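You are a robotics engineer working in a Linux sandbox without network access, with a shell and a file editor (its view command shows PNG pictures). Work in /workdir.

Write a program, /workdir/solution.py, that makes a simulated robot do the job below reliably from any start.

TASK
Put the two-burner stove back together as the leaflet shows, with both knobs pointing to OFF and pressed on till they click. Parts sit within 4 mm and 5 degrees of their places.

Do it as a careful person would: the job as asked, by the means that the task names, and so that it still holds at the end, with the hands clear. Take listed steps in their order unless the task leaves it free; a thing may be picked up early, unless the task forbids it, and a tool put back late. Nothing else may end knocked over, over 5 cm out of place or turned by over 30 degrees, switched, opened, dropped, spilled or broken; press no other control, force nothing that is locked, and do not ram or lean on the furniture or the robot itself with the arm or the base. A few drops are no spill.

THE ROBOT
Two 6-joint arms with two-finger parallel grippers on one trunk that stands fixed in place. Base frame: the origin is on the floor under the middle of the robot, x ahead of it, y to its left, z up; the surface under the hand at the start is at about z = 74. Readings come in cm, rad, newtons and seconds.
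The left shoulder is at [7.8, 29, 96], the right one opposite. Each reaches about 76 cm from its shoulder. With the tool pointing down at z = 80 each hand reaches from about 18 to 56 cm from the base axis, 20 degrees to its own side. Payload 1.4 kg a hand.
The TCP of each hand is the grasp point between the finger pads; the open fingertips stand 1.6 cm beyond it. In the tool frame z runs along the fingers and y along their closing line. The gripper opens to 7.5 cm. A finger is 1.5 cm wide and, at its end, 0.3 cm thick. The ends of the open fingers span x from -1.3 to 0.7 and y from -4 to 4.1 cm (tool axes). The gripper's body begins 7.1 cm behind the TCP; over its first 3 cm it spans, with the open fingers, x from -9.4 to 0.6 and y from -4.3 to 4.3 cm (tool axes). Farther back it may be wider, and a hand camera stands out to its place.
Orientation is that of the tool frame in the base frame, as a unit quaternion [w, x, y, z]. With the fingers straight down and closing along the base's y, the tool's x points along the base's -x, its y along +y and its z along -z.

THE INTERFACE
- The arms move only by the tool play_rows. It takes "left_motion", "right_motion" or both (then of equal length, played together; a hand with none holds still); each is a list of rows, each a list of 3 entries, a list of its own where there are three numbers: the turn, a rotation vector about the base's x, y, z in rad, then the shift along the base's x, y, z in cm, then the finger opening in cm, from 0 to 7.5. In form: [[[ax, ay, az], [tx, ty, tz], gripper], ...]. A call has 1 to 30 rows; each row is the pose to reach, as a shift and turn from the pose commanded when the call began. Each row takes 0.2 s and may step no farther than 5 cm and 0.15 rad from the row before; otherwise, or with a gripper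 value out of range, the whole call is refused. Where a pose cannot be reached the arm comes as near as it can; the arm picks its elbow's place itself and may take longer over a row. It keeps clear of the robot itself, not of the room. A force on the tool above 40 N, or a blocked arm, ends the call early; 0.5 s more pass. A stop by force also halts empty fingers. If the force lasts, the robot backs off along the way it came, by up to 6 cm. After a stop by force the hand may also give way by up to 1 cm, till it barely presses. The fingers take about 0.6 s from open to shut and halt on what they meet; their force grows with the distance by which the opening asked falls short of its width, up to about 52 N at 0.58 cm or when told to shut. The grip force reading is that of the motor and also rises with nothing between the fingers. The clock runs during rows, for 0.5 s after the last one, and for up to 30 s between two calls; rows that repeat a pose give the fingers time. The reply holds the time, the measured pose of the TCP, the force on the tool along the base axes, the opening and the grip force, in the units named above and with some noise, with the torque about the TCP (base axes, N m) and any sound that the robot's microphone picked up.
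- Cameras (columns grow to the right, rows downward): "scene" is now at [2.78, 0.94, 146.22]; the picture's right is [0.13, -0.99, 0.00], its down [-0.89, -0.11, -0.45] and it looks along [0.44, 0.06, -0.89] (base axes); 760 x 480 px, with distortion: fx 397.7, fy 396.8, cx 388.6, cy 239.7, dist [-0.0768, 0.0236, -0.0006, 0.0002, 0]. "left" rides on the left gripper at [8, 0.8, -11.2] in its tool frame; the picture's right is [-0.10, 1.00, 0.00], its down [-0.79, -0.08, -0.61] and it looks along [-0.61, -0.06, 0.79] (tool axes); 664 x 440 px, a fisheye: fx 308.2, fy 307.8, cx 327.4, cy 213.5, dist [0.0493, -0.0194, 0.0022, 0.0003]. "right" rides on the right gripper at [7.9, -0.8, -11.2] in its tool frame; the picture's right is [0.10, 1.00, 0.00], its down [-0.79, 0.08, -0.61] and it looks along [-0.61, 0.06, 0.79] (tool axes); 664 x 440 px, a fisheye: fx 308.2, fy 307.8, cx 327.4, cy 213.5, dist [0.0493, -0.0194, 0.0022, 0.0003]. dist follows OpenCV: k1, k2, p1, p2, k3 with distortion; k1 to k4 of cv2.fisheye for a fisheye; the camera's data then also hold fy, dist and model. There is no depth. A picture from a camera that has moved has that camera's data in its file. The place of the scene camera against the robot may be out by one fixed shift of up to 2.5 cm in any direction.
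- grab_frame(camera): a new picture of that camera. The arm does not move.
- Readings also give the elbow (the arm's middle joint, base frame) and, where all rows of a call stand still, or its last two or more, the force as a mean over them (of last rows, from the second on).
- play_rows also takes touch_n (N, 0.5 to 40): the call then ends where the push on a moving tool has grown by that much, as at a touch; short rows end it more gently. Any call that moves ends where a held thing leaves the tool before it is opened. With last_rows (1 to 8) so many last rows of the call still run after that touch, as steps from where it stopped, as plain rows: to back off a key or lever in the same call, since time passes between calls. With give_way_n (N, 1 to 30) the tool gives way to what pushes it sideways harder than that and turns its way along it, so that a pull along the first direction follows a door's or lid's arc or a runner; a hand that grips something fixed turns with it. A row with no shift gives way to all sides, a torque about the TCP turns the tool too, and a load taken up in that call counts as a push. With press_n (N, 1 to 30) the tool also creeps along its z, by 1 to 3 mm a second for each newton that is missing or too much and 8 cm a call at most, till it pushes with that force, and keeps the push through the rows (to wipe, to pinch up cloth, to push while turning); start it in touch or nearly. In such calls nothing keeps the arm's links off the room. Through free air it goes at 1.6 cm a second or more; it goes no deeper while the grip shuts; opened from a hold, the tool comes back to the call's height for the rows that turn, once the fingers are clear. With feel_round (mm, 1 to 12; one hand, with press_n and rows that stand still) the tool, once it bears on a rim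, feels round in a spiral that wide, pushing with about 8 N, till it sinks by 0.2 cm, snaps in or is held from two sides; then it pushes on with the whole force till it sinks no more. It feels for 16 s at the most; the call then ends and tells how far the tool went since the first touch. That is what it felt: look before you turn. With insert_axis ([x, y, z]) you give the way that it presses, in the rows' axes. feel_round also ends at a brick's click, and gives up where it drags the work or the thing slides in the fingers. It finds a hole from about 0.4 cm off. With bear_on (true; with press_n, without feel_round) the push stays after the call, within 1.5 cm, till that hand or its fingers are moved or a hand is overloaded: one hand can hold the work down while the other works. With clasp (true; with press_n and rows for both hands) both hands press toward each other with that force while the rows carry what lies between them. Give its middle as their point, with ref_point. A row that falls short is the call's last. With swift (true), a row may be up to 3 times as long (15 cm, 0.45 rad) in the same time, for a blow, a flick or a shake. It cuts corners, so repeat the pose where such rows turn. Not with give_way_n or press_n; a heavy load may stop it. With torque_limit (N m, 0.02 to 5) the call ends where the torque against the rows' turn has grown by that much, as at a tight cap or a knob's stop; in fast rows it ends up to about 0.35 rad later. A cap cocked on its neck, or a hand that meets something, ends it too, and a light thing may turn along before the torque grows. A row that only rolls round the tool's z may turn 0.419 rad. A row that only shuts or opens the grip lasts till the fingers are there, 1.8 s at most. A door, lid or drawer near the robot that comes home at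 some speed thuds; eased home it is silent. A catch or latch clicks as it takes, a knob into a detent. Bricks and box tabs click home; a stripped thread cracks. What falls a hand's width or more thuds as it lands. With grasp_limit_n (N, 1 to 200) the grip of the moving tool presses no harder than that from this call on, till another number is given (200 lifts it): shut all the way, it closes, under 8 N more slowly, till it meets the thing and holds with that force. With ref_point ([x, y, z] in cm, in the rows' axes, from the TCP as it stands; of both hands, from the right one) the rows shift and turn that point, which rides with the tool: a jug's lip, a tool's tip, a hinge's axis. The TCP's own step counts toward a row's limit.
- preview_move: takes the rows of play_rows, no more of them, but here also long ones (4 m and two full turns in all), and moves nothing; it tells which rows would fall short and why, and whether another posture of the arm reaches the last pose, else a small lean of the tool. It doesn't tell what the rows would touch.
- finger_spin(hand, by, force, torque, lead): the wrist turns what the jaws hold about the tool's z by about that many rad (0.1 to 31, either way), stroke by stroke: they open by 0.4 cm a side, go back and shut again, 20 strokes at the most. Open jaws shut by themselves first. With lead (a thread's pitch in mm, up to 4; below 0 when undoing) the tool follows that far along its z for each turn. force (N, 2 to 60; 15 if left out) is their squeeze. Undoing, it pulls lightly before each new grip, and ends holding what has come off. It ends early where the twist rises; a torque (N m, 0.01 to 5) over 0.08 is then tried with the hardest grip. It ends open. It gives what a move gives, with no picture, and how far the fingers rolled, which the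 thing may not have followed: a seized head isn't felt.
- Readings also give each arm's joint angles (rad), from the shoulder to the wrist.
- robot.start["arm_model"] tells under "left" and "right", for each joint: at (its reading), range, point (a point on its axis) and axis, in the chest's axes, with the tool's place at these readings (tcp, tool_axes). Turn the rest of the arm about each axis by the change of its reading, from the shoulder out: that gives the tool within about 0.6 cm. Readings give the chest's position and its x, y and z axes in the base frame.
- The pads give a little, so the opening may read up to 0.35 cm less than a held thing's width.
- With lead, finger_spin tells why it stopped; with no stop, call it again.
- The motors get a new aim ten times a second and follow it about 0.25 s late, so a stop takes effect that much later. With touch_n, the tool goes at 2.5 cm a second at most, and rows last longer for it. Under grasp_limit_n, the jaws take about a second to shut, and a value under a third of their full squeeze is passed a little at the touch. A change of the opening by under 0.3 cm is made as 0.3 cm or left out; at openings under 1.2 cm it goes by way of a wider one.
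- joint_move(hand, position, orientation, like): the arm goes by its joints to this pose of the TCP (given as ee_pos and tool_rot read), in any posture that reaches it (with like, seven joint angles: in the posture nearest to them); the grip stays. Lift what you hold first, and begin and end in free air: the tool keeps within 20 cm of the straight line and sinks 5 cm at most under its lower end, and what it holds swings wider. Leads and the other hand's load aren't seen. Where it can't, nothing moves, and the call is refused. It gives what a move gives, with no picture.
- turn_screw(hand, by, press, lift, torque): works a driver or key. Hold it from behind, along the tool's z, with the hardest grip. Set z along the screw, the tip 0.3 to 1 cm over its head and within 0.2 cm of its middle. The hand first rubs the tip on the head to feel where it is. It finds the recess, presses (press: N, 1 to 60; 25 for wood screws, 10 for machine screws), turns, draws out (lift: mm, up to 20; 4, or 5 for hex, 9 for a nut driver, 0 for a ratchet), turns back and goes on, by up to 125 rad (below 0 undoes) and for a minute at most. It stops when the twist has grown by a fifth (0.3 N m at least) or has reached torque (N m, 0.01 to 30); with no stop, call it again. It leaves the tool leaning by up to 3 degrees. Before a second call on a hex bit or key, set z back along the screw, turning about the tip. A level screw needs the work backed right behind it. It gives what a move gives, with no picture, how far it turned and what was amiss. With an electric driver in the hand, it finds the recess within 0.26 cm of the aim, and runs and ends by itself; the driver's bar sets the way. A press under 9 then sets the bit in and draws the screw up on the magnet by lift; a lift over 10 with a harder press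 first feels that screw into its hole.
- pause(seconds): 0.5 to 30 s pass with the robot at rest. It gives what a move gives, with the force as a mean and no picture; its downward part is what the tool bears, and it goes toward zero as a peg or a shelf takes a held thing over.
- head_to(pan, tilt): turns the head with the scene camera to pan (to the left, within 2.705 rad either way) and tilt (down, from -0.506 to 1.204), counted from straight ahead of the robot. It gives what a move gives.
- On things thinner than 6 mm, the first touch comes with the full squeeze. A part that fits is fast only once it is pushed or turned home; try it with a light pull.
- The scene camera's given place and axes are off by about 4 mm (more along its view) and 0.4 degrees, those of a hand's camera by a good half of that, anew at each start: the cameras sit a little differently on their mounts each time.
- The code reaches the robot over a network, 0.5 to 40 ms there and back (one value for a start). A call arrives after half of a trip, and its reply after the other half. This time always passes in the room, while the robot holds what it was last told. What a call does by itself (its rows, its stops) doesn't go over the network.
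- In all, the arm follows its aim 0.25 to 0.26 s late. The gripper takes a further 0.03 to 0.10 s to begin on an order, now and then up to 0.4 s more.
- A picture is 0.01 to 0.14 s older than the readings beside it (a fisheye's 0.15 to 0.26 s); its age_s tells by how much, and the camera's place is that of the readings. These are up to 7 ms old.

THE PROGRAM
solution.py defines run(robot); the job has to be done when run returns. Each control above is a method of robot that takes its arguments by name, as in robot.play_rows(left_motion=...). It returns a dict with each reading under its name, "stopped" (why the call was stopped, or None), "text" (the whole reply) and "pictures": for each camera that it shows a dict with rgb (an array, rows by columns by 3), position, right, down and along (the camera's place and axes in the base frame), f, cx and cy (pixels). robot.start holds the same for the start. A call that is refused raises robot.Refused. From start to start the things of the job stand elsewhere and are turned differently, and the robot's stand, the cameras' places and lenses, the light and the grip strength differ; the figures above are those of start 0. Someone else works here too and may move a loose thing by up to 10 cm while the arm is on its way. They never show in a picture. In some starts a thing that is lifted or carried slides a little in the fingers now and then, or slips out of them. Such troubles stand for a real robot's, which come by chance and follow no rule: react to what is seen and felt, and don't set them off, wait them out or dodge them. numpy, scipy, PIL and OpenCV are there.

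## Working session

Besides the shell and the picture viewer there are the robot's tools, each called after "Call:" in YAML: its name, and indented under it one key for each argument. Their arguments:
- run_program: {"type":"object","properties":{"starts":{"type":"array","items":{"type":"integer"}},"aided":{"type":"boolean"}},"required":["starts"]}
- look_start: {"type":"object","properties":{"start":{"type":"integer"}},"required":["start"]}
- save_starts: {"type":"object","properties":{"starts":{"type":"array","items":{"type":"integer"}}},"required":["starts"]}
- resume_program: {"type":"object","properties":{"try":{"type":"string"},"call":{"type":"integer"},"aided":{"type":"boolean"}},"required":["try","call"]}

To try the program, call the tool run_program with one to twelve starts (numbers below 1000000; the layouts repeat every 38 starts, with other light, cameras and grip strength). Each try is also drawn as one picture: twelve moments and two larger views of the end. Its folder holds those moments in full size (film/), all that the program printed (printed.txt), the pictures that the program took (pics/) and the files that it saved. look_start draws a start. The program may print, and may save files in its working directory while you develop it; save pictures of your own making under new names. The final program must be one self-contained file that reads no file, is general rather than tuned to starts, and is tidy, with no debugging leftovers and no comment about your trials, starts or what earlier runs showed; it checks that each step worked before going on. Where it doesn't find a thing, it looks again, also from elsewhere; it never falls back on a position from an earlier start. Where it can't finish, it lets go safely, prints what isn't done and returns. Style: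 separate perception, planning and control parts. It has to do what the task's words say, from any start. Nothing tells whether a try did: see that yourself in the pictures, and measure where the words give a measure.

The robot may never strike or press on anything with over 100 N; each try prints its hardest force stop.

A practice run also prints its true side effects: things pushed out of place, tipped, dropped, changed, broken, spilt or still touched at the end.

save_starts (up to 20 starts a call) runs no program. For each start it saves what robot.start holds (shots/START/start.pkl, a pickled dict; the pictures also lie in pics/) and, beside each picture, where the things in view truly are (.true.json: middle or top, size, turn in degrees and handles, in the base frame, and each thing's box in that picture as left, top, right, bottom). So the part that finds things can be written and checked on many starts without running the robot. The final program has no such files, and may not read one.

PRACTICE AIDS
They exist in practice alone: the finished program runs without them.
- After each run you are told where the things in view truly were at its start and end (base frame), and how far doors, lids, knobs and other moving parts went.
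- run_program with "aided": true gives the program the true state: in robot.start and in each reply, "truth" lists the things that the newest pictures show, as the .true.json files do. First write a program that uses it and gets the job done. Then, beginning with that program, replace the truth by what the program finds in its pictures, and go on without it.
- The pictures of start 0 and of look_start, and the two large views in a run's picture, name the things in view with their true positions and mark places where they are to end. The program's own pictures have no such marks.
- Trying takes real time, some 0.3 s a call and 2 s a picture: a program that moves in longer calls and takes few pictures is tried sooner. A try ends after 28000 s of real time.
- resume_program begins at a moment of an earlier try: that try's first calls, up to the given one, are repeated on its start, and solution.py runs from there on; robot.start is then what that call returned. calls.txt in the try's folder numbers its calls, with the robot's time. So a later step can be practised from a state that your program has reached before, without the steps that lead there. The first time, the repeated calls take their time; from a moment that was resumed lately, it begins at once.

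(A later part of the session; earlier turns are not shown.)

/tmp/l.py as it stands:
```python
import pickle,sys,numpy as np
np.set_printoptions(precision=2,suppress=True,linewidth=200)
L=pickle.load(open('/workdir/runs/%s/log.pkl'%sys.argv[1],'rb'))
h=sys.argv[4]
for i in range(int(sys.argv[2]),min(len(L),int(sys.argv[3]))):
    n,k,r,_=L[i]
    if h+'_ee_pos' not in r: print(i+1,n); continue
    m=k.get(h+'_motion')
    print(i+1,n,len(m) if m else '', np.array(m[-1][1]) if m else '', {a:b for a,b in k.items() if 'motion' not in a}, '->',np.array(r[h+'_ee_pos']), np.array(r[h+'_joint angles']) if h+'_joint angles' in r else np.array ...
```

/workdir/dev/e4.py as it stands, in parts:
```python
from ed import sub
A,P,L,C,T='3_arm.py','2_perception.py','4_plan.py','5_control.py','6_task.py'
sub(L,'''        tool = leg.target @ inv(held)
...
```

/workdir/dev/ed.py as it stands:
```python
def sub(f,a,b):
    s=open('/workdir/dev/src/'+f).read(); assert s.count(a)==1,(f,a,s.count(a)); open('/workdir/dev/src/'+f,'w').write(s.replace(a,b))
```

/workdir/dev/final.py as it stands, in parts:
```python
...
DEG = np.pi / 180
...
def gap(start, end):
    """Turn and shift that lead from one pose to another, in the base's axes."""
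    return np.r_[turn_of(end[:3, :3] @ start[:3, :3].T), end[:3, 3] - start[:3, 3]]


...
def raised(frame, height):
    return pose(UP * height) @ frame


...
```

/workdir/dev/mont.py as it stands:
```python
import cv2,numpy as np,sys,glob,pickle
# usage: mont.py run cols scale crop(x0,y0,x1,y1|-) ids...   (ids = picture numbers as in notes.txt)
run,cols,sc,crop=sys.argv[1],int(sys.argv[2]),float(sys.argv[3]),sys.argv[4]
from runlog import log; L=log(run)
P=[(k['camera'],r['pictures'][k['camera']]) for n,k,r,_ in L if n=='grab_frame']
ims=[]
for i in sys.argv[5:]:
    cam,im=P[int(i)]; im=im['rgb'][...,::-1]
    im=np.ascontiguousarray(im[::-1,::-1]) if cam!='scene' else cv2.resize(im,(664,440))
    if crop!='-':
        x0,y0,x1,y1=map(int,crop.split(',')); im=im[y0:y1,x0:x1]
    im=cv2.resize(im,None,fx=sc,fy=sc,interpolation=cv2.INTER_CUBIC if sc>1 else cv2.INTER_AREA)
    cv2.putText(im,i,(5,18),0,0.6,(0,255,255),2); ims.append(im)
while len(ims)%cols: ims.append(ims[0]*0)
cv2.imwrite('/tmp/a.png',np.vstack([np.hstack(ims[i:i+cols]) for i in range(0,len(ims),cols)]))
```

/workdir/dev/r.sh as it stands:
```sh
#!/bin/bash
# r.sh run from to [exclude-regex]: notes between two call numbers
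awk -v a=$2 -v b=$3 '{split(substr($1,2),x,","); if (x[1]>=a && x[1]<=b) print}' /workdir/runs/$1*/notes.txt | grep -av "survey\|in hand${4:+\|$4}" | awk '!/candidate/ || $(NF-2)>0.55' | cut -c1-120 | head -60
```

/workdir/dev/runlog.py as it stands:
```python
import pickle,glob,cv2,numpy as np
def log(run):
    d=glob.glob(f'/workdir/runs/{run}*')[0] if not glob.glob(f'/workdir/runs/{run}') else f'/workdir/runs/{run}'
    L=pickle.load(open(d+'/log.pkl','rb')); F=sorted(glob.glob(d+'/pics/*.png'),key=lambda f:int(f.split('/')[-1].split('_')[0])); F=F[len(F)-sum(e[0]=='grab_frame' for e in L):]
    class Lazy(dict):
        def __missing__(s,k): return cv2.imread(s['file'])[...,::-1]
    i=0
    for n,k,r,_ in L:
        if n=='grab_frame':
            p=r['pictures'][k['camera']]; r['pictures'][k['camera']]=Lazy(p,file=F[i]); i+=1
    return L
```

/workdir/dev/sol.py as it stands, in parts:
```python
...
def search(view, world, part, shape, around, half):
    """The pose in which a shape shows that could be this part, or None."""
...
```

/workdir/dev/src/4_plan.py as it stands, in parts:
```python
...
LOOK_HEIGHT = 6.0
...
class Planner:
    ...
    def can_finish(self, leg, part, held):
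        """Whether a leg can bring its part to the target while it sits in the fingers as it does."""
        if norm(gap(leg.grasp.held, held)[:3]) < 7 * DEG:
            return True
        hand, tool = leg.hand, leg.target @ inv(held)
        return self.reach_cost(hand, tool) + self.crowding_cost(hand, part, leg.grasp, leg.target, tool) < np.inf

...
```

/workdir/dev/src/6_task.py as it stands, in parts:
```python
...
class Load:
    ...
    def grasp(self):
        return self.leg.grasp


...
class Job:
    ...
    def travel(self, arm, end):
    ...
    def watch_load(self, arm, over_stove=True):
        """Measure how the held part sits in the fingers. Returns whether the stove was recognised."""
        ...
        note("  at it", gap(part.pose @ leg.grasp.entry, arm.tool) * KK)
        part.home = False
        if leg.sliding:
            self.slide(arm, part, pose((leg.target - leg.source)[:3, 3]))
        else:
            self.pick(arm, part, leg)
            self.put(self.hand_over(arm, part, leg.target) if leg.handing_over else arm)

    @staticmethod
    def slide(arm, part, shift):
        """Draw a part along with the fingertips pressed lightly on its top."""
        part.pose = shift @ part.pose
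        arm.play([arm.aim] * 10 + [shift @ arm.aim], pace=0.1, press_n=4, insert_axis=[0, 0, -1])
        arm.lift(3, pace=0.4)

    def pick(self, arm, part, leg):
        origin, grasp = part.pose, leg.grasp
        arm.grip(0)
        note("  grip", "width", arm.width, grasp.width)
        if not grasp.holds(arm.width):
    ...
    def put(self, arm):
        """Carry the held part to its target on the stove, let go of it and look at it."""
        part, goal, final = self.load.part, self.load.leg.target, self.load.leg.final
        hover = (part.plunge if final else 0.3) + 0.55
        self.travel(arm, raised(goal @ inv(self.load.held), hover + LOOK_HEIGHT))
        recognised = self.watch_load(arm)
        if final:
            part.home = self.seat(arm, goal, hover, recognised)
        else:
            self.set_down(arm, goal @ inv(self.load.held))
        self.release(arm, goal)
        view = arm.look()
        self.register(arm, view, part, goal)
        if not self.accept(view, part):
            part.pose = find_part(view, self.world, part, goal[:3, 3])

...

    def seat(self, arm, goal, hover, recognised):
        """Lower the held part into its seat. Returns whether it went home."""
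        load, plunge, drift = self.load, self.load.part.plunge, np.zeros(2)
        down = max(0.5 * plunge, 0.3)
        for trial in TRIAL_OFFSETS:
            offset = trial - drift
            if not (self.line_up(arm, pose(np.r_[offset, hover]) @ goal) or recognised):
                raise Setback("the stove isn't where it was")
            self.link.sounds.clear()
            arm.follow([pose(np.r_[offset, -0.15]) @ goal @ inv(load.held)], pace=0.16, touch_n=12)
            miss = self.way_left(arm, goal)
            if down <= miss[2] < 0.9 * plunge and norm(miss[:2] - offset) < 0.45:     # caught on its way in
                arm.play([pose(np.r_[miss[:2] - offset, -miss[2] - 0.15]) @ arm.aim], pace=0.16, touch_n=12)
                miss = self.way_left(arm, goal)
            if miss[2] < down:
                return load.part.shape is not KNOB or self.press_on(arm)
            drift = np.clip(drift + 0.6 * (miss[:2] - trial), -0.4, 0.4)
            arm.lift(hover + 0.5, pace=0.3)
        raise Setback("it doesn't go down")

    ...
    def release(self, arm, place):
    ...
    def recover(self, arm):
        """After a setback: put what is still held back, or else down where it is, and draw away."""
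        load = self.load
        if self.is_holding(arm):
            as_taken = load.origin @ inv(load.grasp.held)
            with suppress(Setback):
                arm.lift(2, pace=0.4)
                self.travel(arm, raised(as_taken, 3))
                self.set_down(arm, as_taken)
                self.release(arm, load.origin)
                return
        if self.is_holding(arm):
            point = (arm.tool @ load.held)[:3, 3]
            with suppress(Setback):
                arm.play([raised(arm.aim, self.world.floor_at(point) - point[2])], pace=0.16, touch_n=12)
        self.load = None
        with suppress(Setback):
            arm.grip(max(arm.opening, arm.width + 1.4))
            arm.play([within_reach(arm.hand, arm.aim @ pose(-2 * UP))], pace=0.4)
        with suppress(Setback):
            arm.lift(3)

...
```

```bash
cd /workdir/dev; for r in ../runs/033_*; do echo $r; grep -E "SETBACK|no route" $r/notes.txt | cut -c1-120; done; ./r.sh 033_start156 100 150 | cut -c1-170 | head -60; python /tmp/l.py 033_start156 112 142 right | cut -c1-200
```

```text
../runs/033_start115
[108,26] SETBACK it has turned too far in the fingers 5.71
../runs/033_start153
[110,26] SETBACK it has turned too far in the fingers 5.68
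../runs/033_start155
../runs/033_start156
[113,26] SETBACK stopped in row 3 (right hand): the held thing left the tool; the commanded pose  0.00
../runs/033_start157
../runs/033_start159
../runs/033_start161
../runs/033_start162
[157,37] SETBACK it doesn't sit in the fingers as it should 4.37
../runs/033_start163
[153,41] SETBACK it has turned too far in the fingers 5.61
../runs/033_start165
../runs/033_start167
../runs/033_start169
[100,24]   follow Socket [-0.31 -0.1  -0.    0.11 -0.   -0.02] 0.74 0.83
[100,24]   seen [ 0.    0.   -0.    0.48 -0.58 -0.51]
[104,24]   at it [ 0.18  0.07  0.02  0.03 -0.04 -0.02]
[105,24]   grip width 1.07 1.18
[108,25]       T large burner cup [74.5, -33.5, 77.4] 9
[108,25]   follow Socket [ 6.76 -5.05  0.49 -0.27  0.35  0.03] 0.74 0.68
[112,26]       T large burner cup [34.4, 8.8, 88.2] 2
[112,26]   follow Socket [ 2.53  2.2   0.03 -0.23  0.4  -0.07] 0.66 0.77
[112,26]   stove [-0.08 -0.05 -0.08 -0.   -0.17  0.  ] 0.66 0.35
[113,26]    !! play_rows stopped in row 3 (right hand): the held thing left the tool ['heard: thud']
[113,26] SETBACK stopped in row 3 (right hand): the held thing left the tool; the commanded pose  0.00
[114,26]    !! play_rows  ['heard: thud, thud, thud']
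[120,27]       T large burner cup [-54.6, 193.4, 1.0] 0
[120,27] scene 0.00 0.71 [ 0.17  0.2  -0.02 -0.02 -0.01 -0.07]
[124,28]   candidate large burner cup Overturned [44.12 28.02 80.78] 0.35 1.00 7.07 0.24
[124,28]   candidate large burner cup Overturned [43.28 27.92 81.54] 0.33 1.00 7.33 0.21
[124,28]   candidate large burner cup Overturned [50.06 30.06 82.44] 0.31 1.00 5.96 0.43
[124,28]   candidate large burner cup Overturned [52.64 29.67 80.99] 0.28 1.00 3.67 0.40
[124,28]   candidate large burner cup Overturned [44.1  28.01 80.8 ] 0.35 1.00 7.37 0.24
[124,28]   candidate large burner cup Overturned [43.28 27.9  81.53] 0.32 1.00 7.56 0.21
[124,28]   candidate large burner cup Overturned [42.71 26.82 82.29] 0.32 1.00 7.11 0.19
[124,28]   candidate large burner cup Overturned [50.07 30.23 82.26] 0.35 1.00 11.12 0.48
[124,28]   candidate large burner cup Overturned [48.8  28.87 76.96] 0.53 1.00 0.90 0.29
[124,28]   candidate large burner cup Overturned [48.39 28.73 75.66] 0.52 0.60 3.21 0.40
[124,28]   candidate large burner cup Overturned [47.54 28.62 76.39] 0.40 0.79 5.12 0.26
[124,28]   candidate large burner cup Overturned [43.28 27.92 81.54] 0.33 1.00 7.33 0.21
[124,28]   candidate large burner cup Socket [51.88 30.44 81.03] 0.42 1.00 4.73 0.00
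[124,28]   candidate large burner cup Socket [50.27 29.8  82.25] 0.40 1.00 1.63 0.00
[124,28]   candidate large burner cup Socket [51.32 30.23 81.38] 0.41 1.00 4.53 0.00
[124,28]   candidate large burner cup Socket [42.97 26.96 81.04] 0.36 1.00 8.51 0.00
[124,28]   candidate large burner cup Socket [51.81 30.42 81.07] 0.42 1.00 4.88 0.00
[124,28]   candidate large burner cup Socket [51.19 30.2  81.46] 0.41 1.00 5.78 0.00
[124,28]   candidate large burner cup Socket [50.4  29.55 82.6 ] 0.45 1.00 19.39 0.00
[124,28]   candidate large burner cup Socket [42.21 27.18 81.22] 0.42 1.00 13.34 0.00
[124,28]   candidate large burner cup Socket [48.7  28.84 76.15] 0.68 0.70 0.59 0.00
[124,28]   candidate large burner cup Socket [48.49 28.78 76.34] 0.66 1.00 0.60 0.00
[124,28]   candidate large burner cup Socket [47.67 28.61 75.9 ] 0.46 0.70 2.49 0.00
[124,28]   candidate large burner cup Socket [51.32 30.23 81.38] 0.41 1.00 4.53 0.00
[127,29]   candidate large burner cup Overturned [41.67 24.3  82.55] 0.32 1.00 4.90 0.22
[127,29]   candidate large burner cup Overturned [41.91 25.17 81.59] 0.34 1.00 13.51 0.38
[127,29]   candidate large burner cup Overturned [42.93 25.89 80.95] 0.36 1.00 8.11 0.35
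[127,29]   candidate large burner cup Overturned [52.39 29.26 81.55] 0.33 1.00 6.58 0.26
[127,29]   candidate large burner cup Overturned [51.97 26.8  82.02] 0.50 0.78 18.93 0.49
[127,29]   candidate large burner cup Overturned [52.81 28.36 81.52] 0.50 0.90 11.53 0.54
[127,29]   candidate large burner cup Overturned [50.67 27.28 82.67] 0.48 0.88 13.24 0.52
[127,29]   candidate large burner cup Overturned [42.49 25.64 81.05] 0.41 1.00 14.71 0.44
[127,29]   candidate large burner cup Overturned [48.65 28.52 75.51] 0.52 0.59 0.92 0.43
[127,29]   candidate large burner cup Overturned [48.65 28.53 77.04] 0.47 1.00 1.90 0.26
[127,29]   candidate large burner cup Overturned [37.9  22.54 83.75] 0.38 1.00 4.54 0.49
[127,29]   candidate large burner cup Overturned [47.97 28.16 77.35] 0.45 1.00 3.06 0.34
[127,29]   candidate large burner cup Socket [42.4  25.29 80.9 ] 0.43 1.00 9.98 0.00
[127,29]   candidate large burner cup Socket [39.83 23.81 82.25] 0.38 1.00 2.46 0.00
[127,29]   candidate large burner cup Socket [40.93 24.2  81.56] 0.40 1.00 9.25 0.00
[127,29]   candidate large burner cup Socket [41.4  24.44 81.16] 0.41 1.00 3.69 0.00
[127,29]   candidate large burner cup Socket [35.51  8.75 83.3 ] 0.55 1.00 41.25 0.00
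[127,29]   candidate large burner cup Socket [40.98 24.26 81.64] 0.45 1.00 13.47 0.00
[127,29]   candidate large burner cup Socket [41.65 24.89 81.47] 0.42 1.00 11.45 0.00
[127,29]   candidate large burner cup Socket [42.27 25.2  81.01] 0.43 1.00 10.79 0.00
[127,29]   candidate large burner cup Socket [48.32 28.36 76.48] 0.73 1.00 0.73 0.00
[127,29]   candidate large burner cup Socket [48.92 28.68 76.02] 0.73 0.70 1.73 0.00
113 play_rows 7 [ 0.09 -0.14 -5.79] {} -> [36.39  5.64 85.84] [0.64 0.88 0.   1.18 0.93 0.93 0.14] [ 0.4 -0.3  0.8] 0.0
114 play_rows 1 [0. 0. 0.] {} -> [36.41  5.61 85.85] [0.64 0.88 0.   1.18 0.93 0.93 0.14] [ 0.4  0.5 -0.4] 1.41
115 play_rows 2 [ 0.52 -1.11  1.58] {} -> [36.8   4.57 87.34] [0.62 0.86 0.   1.15 0.99 0.93 0.12] [-0.5  1.  -1.7] 1.41
116 play_rows 3 [0. 0. 3.] {} -> [36.85  4.44 90.26] [0.61 0.84 0.   1.08 1.09 0.93 0.11] [-0.3  0.9 -1.6] 1.41
117 play_rows 30 [-13.55 -48.86   7.58] {} -> [ 23.35 -44.26  98.24] [-0.81 -0.04  0.    1.86  1.3   1.41 -0.04] [ 0.9 -0.6 -0.2] 1.41
118 play_rows 7 [-10.36  -3.67   1.  ] {} -> [ 13.12 -47.97  99.01] [-1.2  -0.14  0.    1.91  1.36  1.56 -0.  ] [ 0.4  0.  -1.3] 1.41
119 head_to   {'pan': 0.0, 'tilt': 1.0} -> [ 13.12 -47.98  99.02] [-1.2  -0.14  0.    1.91  1.36  1.56 -0.  ] [ 0.2  1.1 -0.5] 1.41
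120 grab_frame
121 play_rows   {} -> [ 13.12 -47.99  99.03] [-1.2  -0.14  0.    1.91  1.36  1.56 -0.  ] [-0.6 -0.4 -0.9] 1.41
122 play_rows   {} -> [ 13.11 -47.99  99.03] [-1.2  -0.14  0.    1.91  1.36  1.56 -0.  ] [-0.2 -0.6 -1.1] 1.41
123 pause   {'seconds': 0.5} -> [ 13.1  -47.96  99.02] [-1.2  -0.14  0.    1.91  1.36  1.56 -0.  ] [ 1.  -1.3  0.9] 1.41
124 grab_frame
125 play_rows   {} -> [ 13.08 -47.98  99.02] [-1.2  -0.14  0.    1.91  1.36  1.57 -0.  ] [0.  1.7 0.3] 1.41
126 pause   {'seconds': 0.5} -> [ 13.08 -47.98  99.02] [-1.2  -0.14  0.    1.91  1.36  1.57 -0.  ] [ 0.2  0.4 -0.8] 1.41
127 grab_frame
128 play_rows   {} -> [ 13.08 -47.98  99.01] [-1.2  -0.14  0.    1.91  1.36  1.57 -0.  ] [ 0.5 -0.6  0.1] 1.41
129 pause   {'seconds': 0.5} -> [ 13.08 -47.98  99.01] [-1.2  -0.14  0.    1.91  1.36  1.57 -0.  ] [-1.  -0.5  0.2] 1.41
130 grab_frame
131 play_rows   {} -> [ 13.07 -47.98  99.01] [-1.2  -0.14  0.    1.91  1.36  1.57 -0.  ] [ 0.4 -0.5  0.6] 1.41
132 play_rows   {} -> [ 13.07 -47.98  99.01] [-1.2  -0.14  0.    1.91  1.36  1.57 -0.  ] [-0.2  0.5 -0.5] 1.41
133 head_to   {'pan': 0.0, 'tilt': 1.0} -> [ 13.07 -47.98  99.01] [-1.2  -0.14  0.    1.91  1.36  1.57 -0.  ] [ 0.3 -0.6 -0.3] 1.41
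134 grab_frame
135 head_to   {'pan': 0.5, 'tilt': 1.0} -> [ 13.07 -47.98  99.01] [-1.2  -0.14  0.    1.91  1.36  1.57 -0.  ] [0.2 0.6 0.4] 1.41
136 grab_frame
137 head_to   {'pan': -0.5, 'tilt': 1.0} -> [ 13.06 -47.98  99.02] [-1.2  -0.14  0.    1.91  1.36  1.57 -0.  ] [0.5 0.9 0.3] 1.41
138 grab_frame
139 play_rows 27 [43.66  9.1  -9.83] {} -> [ 56.66 -38.95  89.39] [-0.17  0.96  0.    0.75  1.14  1.58  0.01] [ 3.3 -0.9  0.7] 7.5
140 pause   {'seconds': 0.5} -> [ 56.63 -38.97  89.34] [-0.17  0.96  0.    0.75  1.14  1.58  0.01] [ 0.5 -0.6  1.1] 7.5
141 grab_frame
142 play_rows 15 [-24.33  -1.74  -0.2 ] {} -> [ 32.37 -40.46  88.74] [-0.37  0.02  0.    2.17  0.67  1.59  0.05] [ 3.5 -0.9  0.4] 7.5
```

```bash
cd /workdir/dev; cat > /tmp/g.py <<'EOF'
import glob,re,numpy as np,collections
st=collections.defaultdict(lambda:collections.defaultdict(list))
for f in sorted(glob.glob('/workdir/runs/0[23]*/notes.txt')):
    run=f.split('/')[3]
    if run[:3] not in ('020','022','023','024','026','032','033'): continue
    cur=None; phase=None
    for l in open(f):
        m=re.search(r'== (.*?) (left|right) (final|rest|slide) cost ([\d.]+) tilt ([\d.]+) w ([\d.]+)',l)
        if m:
            cur=m.groups(); phase=None
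            kind=cur[0].split()[-1]
            if kind in('cup','ring'): kind+=' wall' if float(cur[5])<2 else ' steep' if float(cur[4])>38 else ''
            if kind=='cap' and float(cur[4])>38: kind+=' steep'
        if 'grip width' in l: phase='lift'; st[kind]['picks'].append(run)
        if ' follow ' in l and phase=='lift': phase='carry'
        if 'servo' in l and phase=='carry': phase='seat'
        if 'SETBACK' in l and phase:
            why='miss' if 'missed' in l else 'drop '+phase if l.split()[-1].startswith('0.0') else 'other'
            st[kind][why].append(run[:3]+':'+run[9:]); phase=None
for k,v in sorted(st.items()):
    print(k,len(v['picks']),{a:b for a,b in v.items() if a!='picks'})
EOF
python /tmp/g.py; ./r.sh 033_start115 90 135 | grep -v candidate | cut -c1-150; ./r.sh 033_start163 140 156 | grep -v candidate | cut -c1-150;  ./r.sh 033_start162 145 160 | grep -v candidate | cut -c1-150
```

```text
cap 201 {'drop carry': ['020:7', '022:41', '024:98', '026:115'], 'miss': ['022:41'], 'drop lift': ['022:9', '023:45', '023:46', '032:45']}
cup 195 {'other': ['024:45', '033:162'], 'drop carry': ['024:45', '026:119']}
cup steep 26 {'drop carry': ['026:122'], 'drop lift': ['032:115'], 'other': ['033:115', '033:153', '033:163']}
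cup wall 19 {'miss': ['023:54', '032:130'], 'drop carry': ['033:156']}
knob 184 {'miss': ['022:40']}
pan 178 {'drop carry': ['020:13', '020:17', '020:17', '022:45', '032:156', '032:168'], 'miss': ['020:13', '022:38', '022:45'], 'drop lift': ['032:130', '032:154'], 'other': ['032:162']}
ring 159 {'drop carry': ['022:40', '024:94', '026:139']}
ring steep 7 {}
ring wall 6 {'miss': ['023:54', '032:130', '032:130']}
support 156 {'drop lift': ['022:40'], 'drop carry': ['024:91', '024:98'], 'other': ['032:115']}
[90,22]   stove [-0.12  0.05 -0.2   0.04 -0.08 -0.12] 0.66 0.27
[90,22]   follow Pan [-0.02 -0.02 -0.17  0.1  -0.1  -0.01] 0.56 0.84
[90,22]   seat right drip pan [-0.02 -0.02 -0.17  0.1  -0.1  -0.01]
[90,22] == large burner cup right rest cost 3.52 tilt 44.00 w 5.80 0.00 yaws -0.04 61.31
[93,23]   seen [ 0.    0.    0.    0.89 -0.2  -0.54]
[97,24]   follow Socket [-0.46  0.46 -0.02 -0.03 -0.2   0.06] 0.62 1.00
[97,24]   seen [ 0.    0.   -0.    0.86 -0.4  -0.48]
[99,24]   at it [-0.03  0.17  0.09 -0.07 -0.07 -0.16]
[100,24]   grip width 5.71 5.80
[103,25]       T large burner cup [72.6, -32.0, 77.5] 0
[103,25]   follow Socket [-0.65  7.86  0.07 -0.28 -0.03 -0.24] 0.55 0.73
[108,26]       T large burner cup [32.1, 14.7, 88.2] 7
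[108,26]   follow Socket [-6.59  3.83 -0.01 -0.09 -0.22  0.06] 0.57 0.72
[108,26] SETBACK it has turned too far in the fingers 5.71
[121,27] scene 0.00 0.73 [-0.01  0.11 -0.02 -0.08  0.02  0.08]
[121,27] == large burner cup right rest cost 4.35 tilt 52.00 w 5.80 0.00 yaws 14.96 61.31
[125,28]   seen [ 0.    0.   -0.    0.06 -0.04 -0.07]
[128,29]   follow Socket [-0.59  0.33 -0.23  0.08  0.01  0.04] 0.56 1.00
[128,29]   seen [ 0.    0.   -0.    0.15 -0.02 -0.02]
[130,29]   at it [ 0.3   0.    0.05 -0.03 -0.03 -0.  ]
[131,29]   grip width 5.60 5.80
[134,30]   follow Socket [-1.76  4.29  0.08 -0.12 -0.04 -0.17] 0.62 0.71
[140,38]   follow Socket [-0.73  4.85  0.05  0.01  0.16 -0.03] 0.65 1.00
[140,38]   seen [-0.73  4.85 -0.    0.07  0.24  0.  ]
[140,38] == large burner cup right rest cost 5.02 tilt 48.00 w 5.80 0.00 yaws 0.24 58.36
[143,39]   seen [ 0.36  0.47 -0.02  0.03 -0.1   0.11]
[146,40]   follow Socket [-0.02 -0.23  0.81  0.01 -0.25 -0.1 ] 0.64 1.00
[146,40]   seen [ 0.26  0.24 -0.01  0.04 -0.35  0.  ]
[148,40]   at it [ 0.12 -0.13 -0.11  0.14  0.05  0.08]
[149,40]   grip width 5.61 5.80
[153,41]       T large burner cup [68.6, -22.1, 77.7] 5
[153,41]   follow Socket [ 0.45 12.19 -0.24 -0.56  0.   -0.09] 0.62 0.69
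[153,41] SETBACK it has turned too far in the fingers 5.61
[145,34]   stove [ 0.    0.03  0.08 -0.02  0.06 -0.04] 0.67 0.74
[145,34]   follow Socket [ 0.91  2.14 -0.   -0.14  0.01 -0.  ] 0.76 1.00
[145,34]   seat large burner cup [ 0.91  2.14 -0.   -0.14  0.01 -0.  ]
[145,34] == small burner cup left final cost 1.54 tilt 8.00 w 4.60 0.00 yaws 15.00 -44.75
[148,35]   seen [ 0.    0.   -0.    0.26 -0.12 -0.71]
[151,36]   follow Socket [ 0.9  -0.87  0.01 -0.05 -0.13  0.24] 0.78 1.00
[151,36]   seen [ 0.    0.    0.    0.21 -0.25 -0.47]
[153,36]   at it [-0.05  0.08  0.09 -0.01  0.01 -0.12]
[154,36]   grip width 4.41 4.60
[157,37]       T small burner cup [50.5, 45.9, 76.7] 2
[157,37]   follow Socket [-0.89  2.76 -0.02 -0.32 -0.11 -0.27] 0.20 0.78
[157,37] SETBACK it doesn't sit in the fingers as it should 4.37
```

```bash
cd /workdir/dev; ./r.sh 033_start162 158 200 | grep -v candidate | cut -c1-150 | head -30; python mont.py 033_start162 2 0.9 - 36 37 41 42 | tail -1
```

```text
[161,37]    !! play_rows stopped in row 4 (left hand): the force on the tool changed by as much as was asked []
[167,38] scene 0.00 0.67 [ 0.04  0.2   0.03 -0.19 -0.1   0.33]
[167,38] == small burner cup left final cost 1.67 tilt 8.00 w 4.60 0.00 yaws 45.00 -14.75
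[170,39]       T pan support [38.7, 61.1, 77.0] 0
[170,39]   seen [ 0.    0.    0.    0.14  0.2  -0.27]
[174,40]   follow Socket [ 1.   -0.2   0.01 -0.17 -0.08  0.27] 0.72 1.00
[174,40]   seen [ 0.    0.    0.   -0.05  0.1   0.04]
[176,40]   at it [ 0.03 -0.1  -0.02  0.07  0.02  0.02]
[177,40]   grip width 4.45 4.60
[180,41]       T small burner cup [50.4, 45.9, 78.0] 0
[180,41]   follow Socket [-0.52  0.25 -0.08 -0.15 -0.31  0.08] 0.64 0.76
[184,42]       T small burner cup [40.8, 1.3, 88.9] 1
[184,42]   follow Socket [-0.43 -1.56 -0.02  0.1   0.06 -0.  ] 0.69 0.77
[184,42]   stove [ 0.03 -0.1  -0.3   0.    0.07 -0.07] 0.66 0.49
[188,43]       T small burner cup [40.8, 1.4, 83.2] 1
[188,43]   follow Socket [ 0.16  0.04 -0.    0.    0.02 -0.05] 0.64 0.77
[188,43]   stove [ 0.01 -0.02 -0.07  0.05  0.07  0.03] 0.69 0.38
[188,43]   servo [-0.38 -0.04  0.12 -0.08 -0.12  0.02]
[191,44]   follow Socket [ 0.19 -0.01  0.    0.05 -0.02 -0.03] 0.65 0.77
[191,44]   stove [ 0.02 -0.03 -0.01  0.02  0.04  0.01] 0.69 0.38
[191,44]   servo [-0.2   0.29  0.15 -0.08 -0.08  0.05]
[194,45]       T small burner cup [40.7, 1.3, 81.6] 1
[194,45]   follow Socket [ 0.14  0.01 -0.   -0.01  0.01  0.04] 0.74 0.76
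[194,45]   stove [ 0.02 -0.   -0.02  0.   -0.01 -0.01] 0.70 0.35
[194,45]   down [ 0.15 -0.01 -0.04 -0.02  0.   -0.11] [-0.5, 0.7, 1.5]
[199,46]   stove [ 0.03  0.01 -0.01 -0.04  0.04 -0.1 ] 0.73 0.41
[199,46]   follow Socket [ 0.33  1.93 -0.   -0.16  0.05 -0.01] 0.84 1.00
[199,46]   seat small burner cup [ 0.33  1.93 -0.   -0.16  0.05 -0.01]
[199,46] == large flame ring left final cost 0.04 tilt 0.00 w 6.00 0.00 yaws 45.07 0.25
```

View /tmp/a.png

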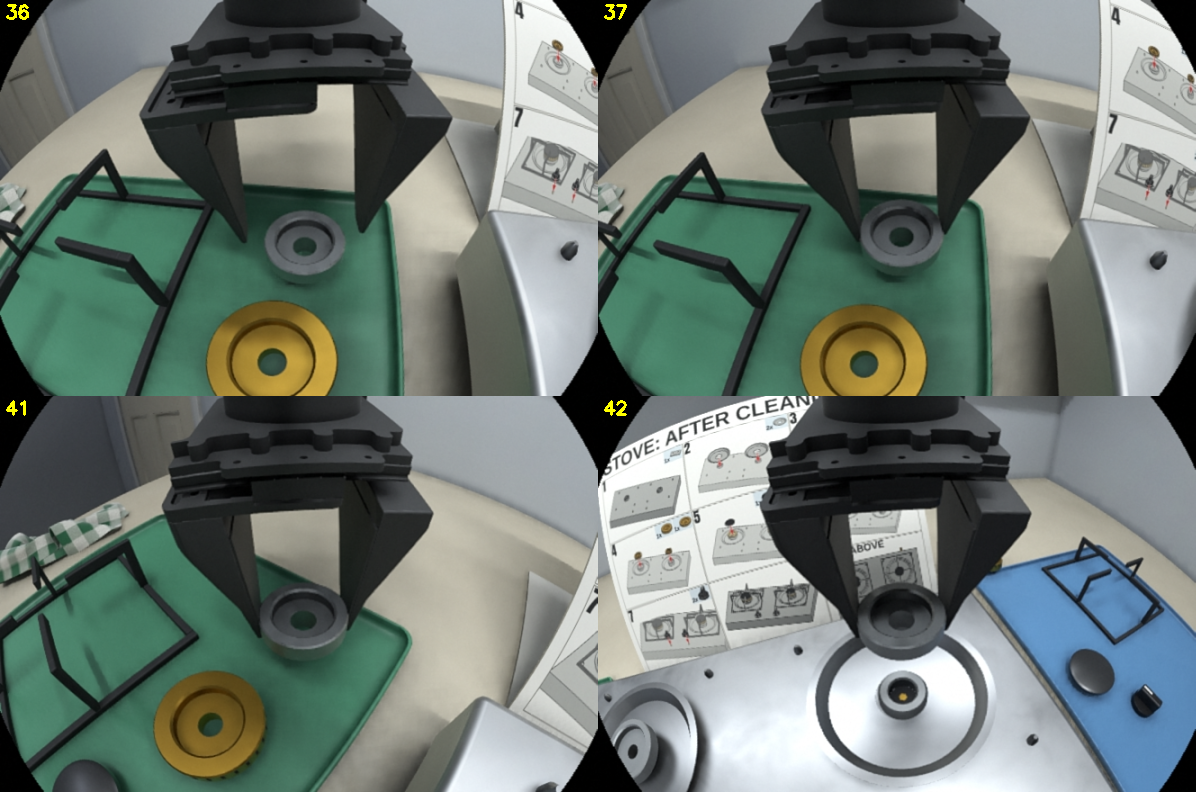

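```bash
cd /workdir/dev; cat > e5.py <<'EOF'
from ed import sub
A,P,L,C,T='3_arm.py','2_perception.py','4_plan.py','5_control.py','6_task.py'
sub(L,'''        """Whether a leg can bring its part to the target while it sits in the fingers as it does."""
        if norm(gap(leg.grasp.held, held)[:3]) < 7 * DEG:
''','''        """Whether a leg can bring its part to the target while it sits in the fingers as it does."""
        if not leg.final or norm(gap(leg.grasp.held, held)[:3]) < 7 * DEG:
''')
sub(T,'''        part, goal, final = self.load.part, self.load.leg.target, self.load.leg.final
        hover = (part.plunge if final else 0.3) + 0.55
        self.travel(arm, raised(goal @ inv(self.load.held), hover + LOOK_HEIGHT))
        recognised = self.watch_load(arm)
        if final:
            part.home = self.seat(arm, goal, hover, recognised)
        else:
            self.set_down(arm, goal @ inv(self.load.held))
        self.release(arm, goal)
''','''        part, goal = self.load.part, self.load.leg.target
        if self.load.leg.final:
            part.home = self.seat(arm, goal)
        else:
            self.carry_over(arm, goal)
            self.watch_load(arm)
            self.set_down(arm, goal)
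        self.release(arm, goal)
''')
sub(T,'''    def seat(self, arm, goal, hover, recognised):
        """Lower the held part into its seat. Returns whether it went home."""
        load, plunge, drift = self.load, self.load.part.plunge, np.zeros(2)
        down = max(0.5 * plunge, 0.3)
''','''    def seat(self, arm, goal):
        """Carry the held part over its seat and lower it in. Returns whether it went home."""
        load, plunge, drift = self.load, self.load.part.plunge, np.zeros(2)
        hover, down = plunge + 0.55, max(0.5 * plunge, 0.3)
        self.travel(arm, raised(goal @ inv(load.held), hover + LOOK_HEIGHT))
        recognised = self.watch_load(arm)
''')
sub(T,'''    @staticmethod
    def set_down(arm, tool):
        """Lower the tool to a pose in which the held part stands on a level surface."""
        arm.settle''','''    def carry_over(self, arm, place):
        self.travel(arm, raised(place, 3) @ inv(self.load.grasp.held))

    def set_down(self, arm, place):
        """Stand the held part on a level surface, which rights it if it has turned in the fingers."""
        tool = place @ inv(self.load.grasp.held)
        arm.settle''')
sub(T,'''            as_taken = load.origin @ inv(load.grasp.held)
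''','')
sub(T,'''                self.travel(arm, raised(as_taken, 3))
                self.set_down(arm, as_taken)
''','''                self.carry_over(arm, load.origin)
                self.set_down(arm, load.origin)
''')
EOF
PYTHONPATH=. python e5.py; ./final.sh;  awk 'length>120{print FILENAME":"FNR": "length": "$0}' final.py; ./build.sh; sed -n '/def put/,$p' src/6_task.py; cat slips.py | head -30
```

```text
1976 final.py
    def put(self, arm):
        """Carry the held part to its target on the stove, let go of it and look at it."""
        part, goal = self.load.part, self.load.leg.target
        if self.load.leg.final:
            part.home = self.seat(arm, goal)
        else:
            self.carry_over(arm, goal)
            self.watch_load(arm)
            self.set_down(arm, goal)
        self.release(arm, goal)
        view = arm.look()
        self.register(arm, view, part, goal)
        if not self.accept(view, part):
            part.pose = find_part(view, self.world, part, goal[:3, 3])

    def accept(self, view, part):
        """Take a part as seated if it went home and the picture agrees."""
        seen = see_seated(view, self.world, part) if part.home else None
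        if seen is not None:
            part.pose, part.seated = seen, True
        return part.seated

    def line_up(self, arm, goal):
        """Bring the held part to a pose, by sight. Returns whether the stove was recognised."""
        recognised = False
        for _ in range(3):
            arm.settle(goal @ inv(self.load.held))
            recognised |= self.watch_load(arm)
            miss = gap(arm.tool @ self.load.held, goal)
            note("  servo", miss * KK)
            if norm(miss[3:5]) < 0.13 and abs(miss[5]) < 0.4 and norm(miss[:3]) < 2.5 * DEG:
                break
        return recognised

    def seat(self, arm, goal):
        """Carry the held part over its seat and lower it in. Returns whether it went home."""
        load, plunge, drift = self.load, self.load.part.plunge, np.zeros(2)
        hover, down = plunge + 0.55, max(0.5 * plunge, 0.3)
        self.travel(arm, raised(goal @ inv(load.held), hover + LOOK_HEIGHT))
        recognised = self.watch_load(arm)
        for trial in TRIAL_OFFSETS:
            offset = trial - drift
            if not (self.line_up(arm, pose(np.r_[offset, hover]) @ goal) or recognised):
                raise Setback("the stove isn't where it was")
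            self.link.sounds.clear()
            arm.follow([pose(np.r_[offset, -0.15]) @ goal @ inv(load.held)], pace=0.16, touch_n=12)
            miss = self.way_left(arm, goal)
            if down <= miss[2] < 0.9 * plunge and norm(miss[:2] - offset) < 0.45:     # caught on its way in
                arm.play([pose(np.r_[miss[:2] - offset, -miss[2] - 0.15]) @ arm.aim], pace=0.16, touch_n=12)
                miss = self.way_left(arm, goal)
            if miss[2] < down:
                return load.part.shape is not KNOB or self.press_on(arm)
            drift = np.clip(drift + 0.6 * (miss[:2] - trial), -0.4, 0.4)
            arm.lift(hover + 0.5, pace=0.3)
        raise Setback("it doesn't go down")

    def way_left(self, arm, goal):
        """Where the held part shows, as a shift from its goal."""
        self.watch_load(arm)
        note("  down", gap(goal, arm.tool @ self.load.held) * KK, self.link.readings[arm.hand + "_contact_force"])
        return gap(goal, arm.tool @ self.load.held)[3:]

    def press_on(self, arm):
        """Push a knob down its stem and ease off again. Returns whether it clicked."""
        for force in (20, 26, 30):
            if not self.link.clicked:
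                arm.press(force)
        arm.press(4)
        return self.link.clicked

    def carry_over(self, arm, place):
        self.travel(arm, raised(place, 3) @ inv(self.load.grasp.held))

    def set_down(self, arm, place):
        """Stand the held part on a level surface, which rights it if it has turned in the fingers."""
        tool = place @ inv(self.load.grasp.held)
        arm.settle(raised(tool, 1.0), tolerance=0.3)
        arm.follow([raised(tool, -0.3)], pace=0.16, touch_n=12)

    def release(self, arm, place):
        load, self.load = self.load, None
        load.part.pose = place
        if load.grasp.lift[2] > 0:
            arm.follow([raised(arm.tool, load.grasp.lift[2])])
        arm.grip(min(load.grasp.opening, arm.width + 1.4))
        arm.play([within_reach(arm.hand, pose(place[:3, :3] @ load.grasp.way_out) @ arm.aim)], pace=0.4)
        arm.lift(3, pace=0.4)

    def recover(self, arm):
        """After a setback: put what is still held back, or else down where it is, and draw away."""
        load = self.load
        if self.is_holding(arm):
            with suppress(Setback):
                arm.lift(2, pace=0.4)
                self.carry_over(arm, load.origin)
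                self.set_down(arm, load.origin)
                self.release(arm, load.origin)
                return
        if self.is_holding(arm):
            point = (arm.tool @ load.held)[:3, 3]
            with suppress(Setback):
                arm.play([raised(arm.aim, self.world.floor_at(point) - point[2])], pace=0.16, touch_n=12)
        self.load = None
        with suppress(Setback):
            arm.grip(max(arm.opening, arm.width + 1.4))
            arm.play([within_reach(arm.hand, arm.aim @ pose(-2 * UP))], pace=0.4)
        with suppress(Setback):
            arm.lift(3)

    def is_holding(self, arm):
        return self.load is not None and arm.width > self.load.grasp.width / 2


def run(robot):
    job = Job(robot)
    try:
        job.run()
    except (Unfinished, Setback) as reason:
        parts = parts_in_order() if job.world is None else job.world.parts
        print(f"Stopped: {reason}. Not in place:", ", ".join(part.name for part in parts if not part.seated))
    with suppress(Unfinished):
        job.take_turn(None)
import sys,os,re,glob,pickle,numpy as np
n=0
for d in sorted(sum((glob.glob(f'/workdir/runs/{p}_*') for p in sys.argv[1:]),[])):
    if not os.path.exists(d+'/log.pkl'): continue
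    n+=1
    lines=open(d+'/notes.txt').read().split('\n'); name=None
    for j,line in enumerate(lines):
        mm=re.search(r'== (.*) (left|right) (final|rest|slide).* tilt (\S+) w (\S+)',line)
        if mm: name=mm.groups()
        if 'SETBACK' in line and ('left the tool' in line or 'slipped' in line):
            kind=name[0].split()[-1]
            before=[l for l in lines[:j] if ' T ' in l and kind in l][-1:]
            after=[l for l in lines[j:j+25] if ' T ' in l and kind in l][:1]
            print(os.path.basename(d),name,lines[j].split()[0],re.search(r'row \d+|slipped',line)[0],[re.sub(r'.*T [a-z ]*','',b) for b in before+after],'FAIL' if os.path.getsize(d+'/printed.txt')>5 else '')
print(n,'runs')
```

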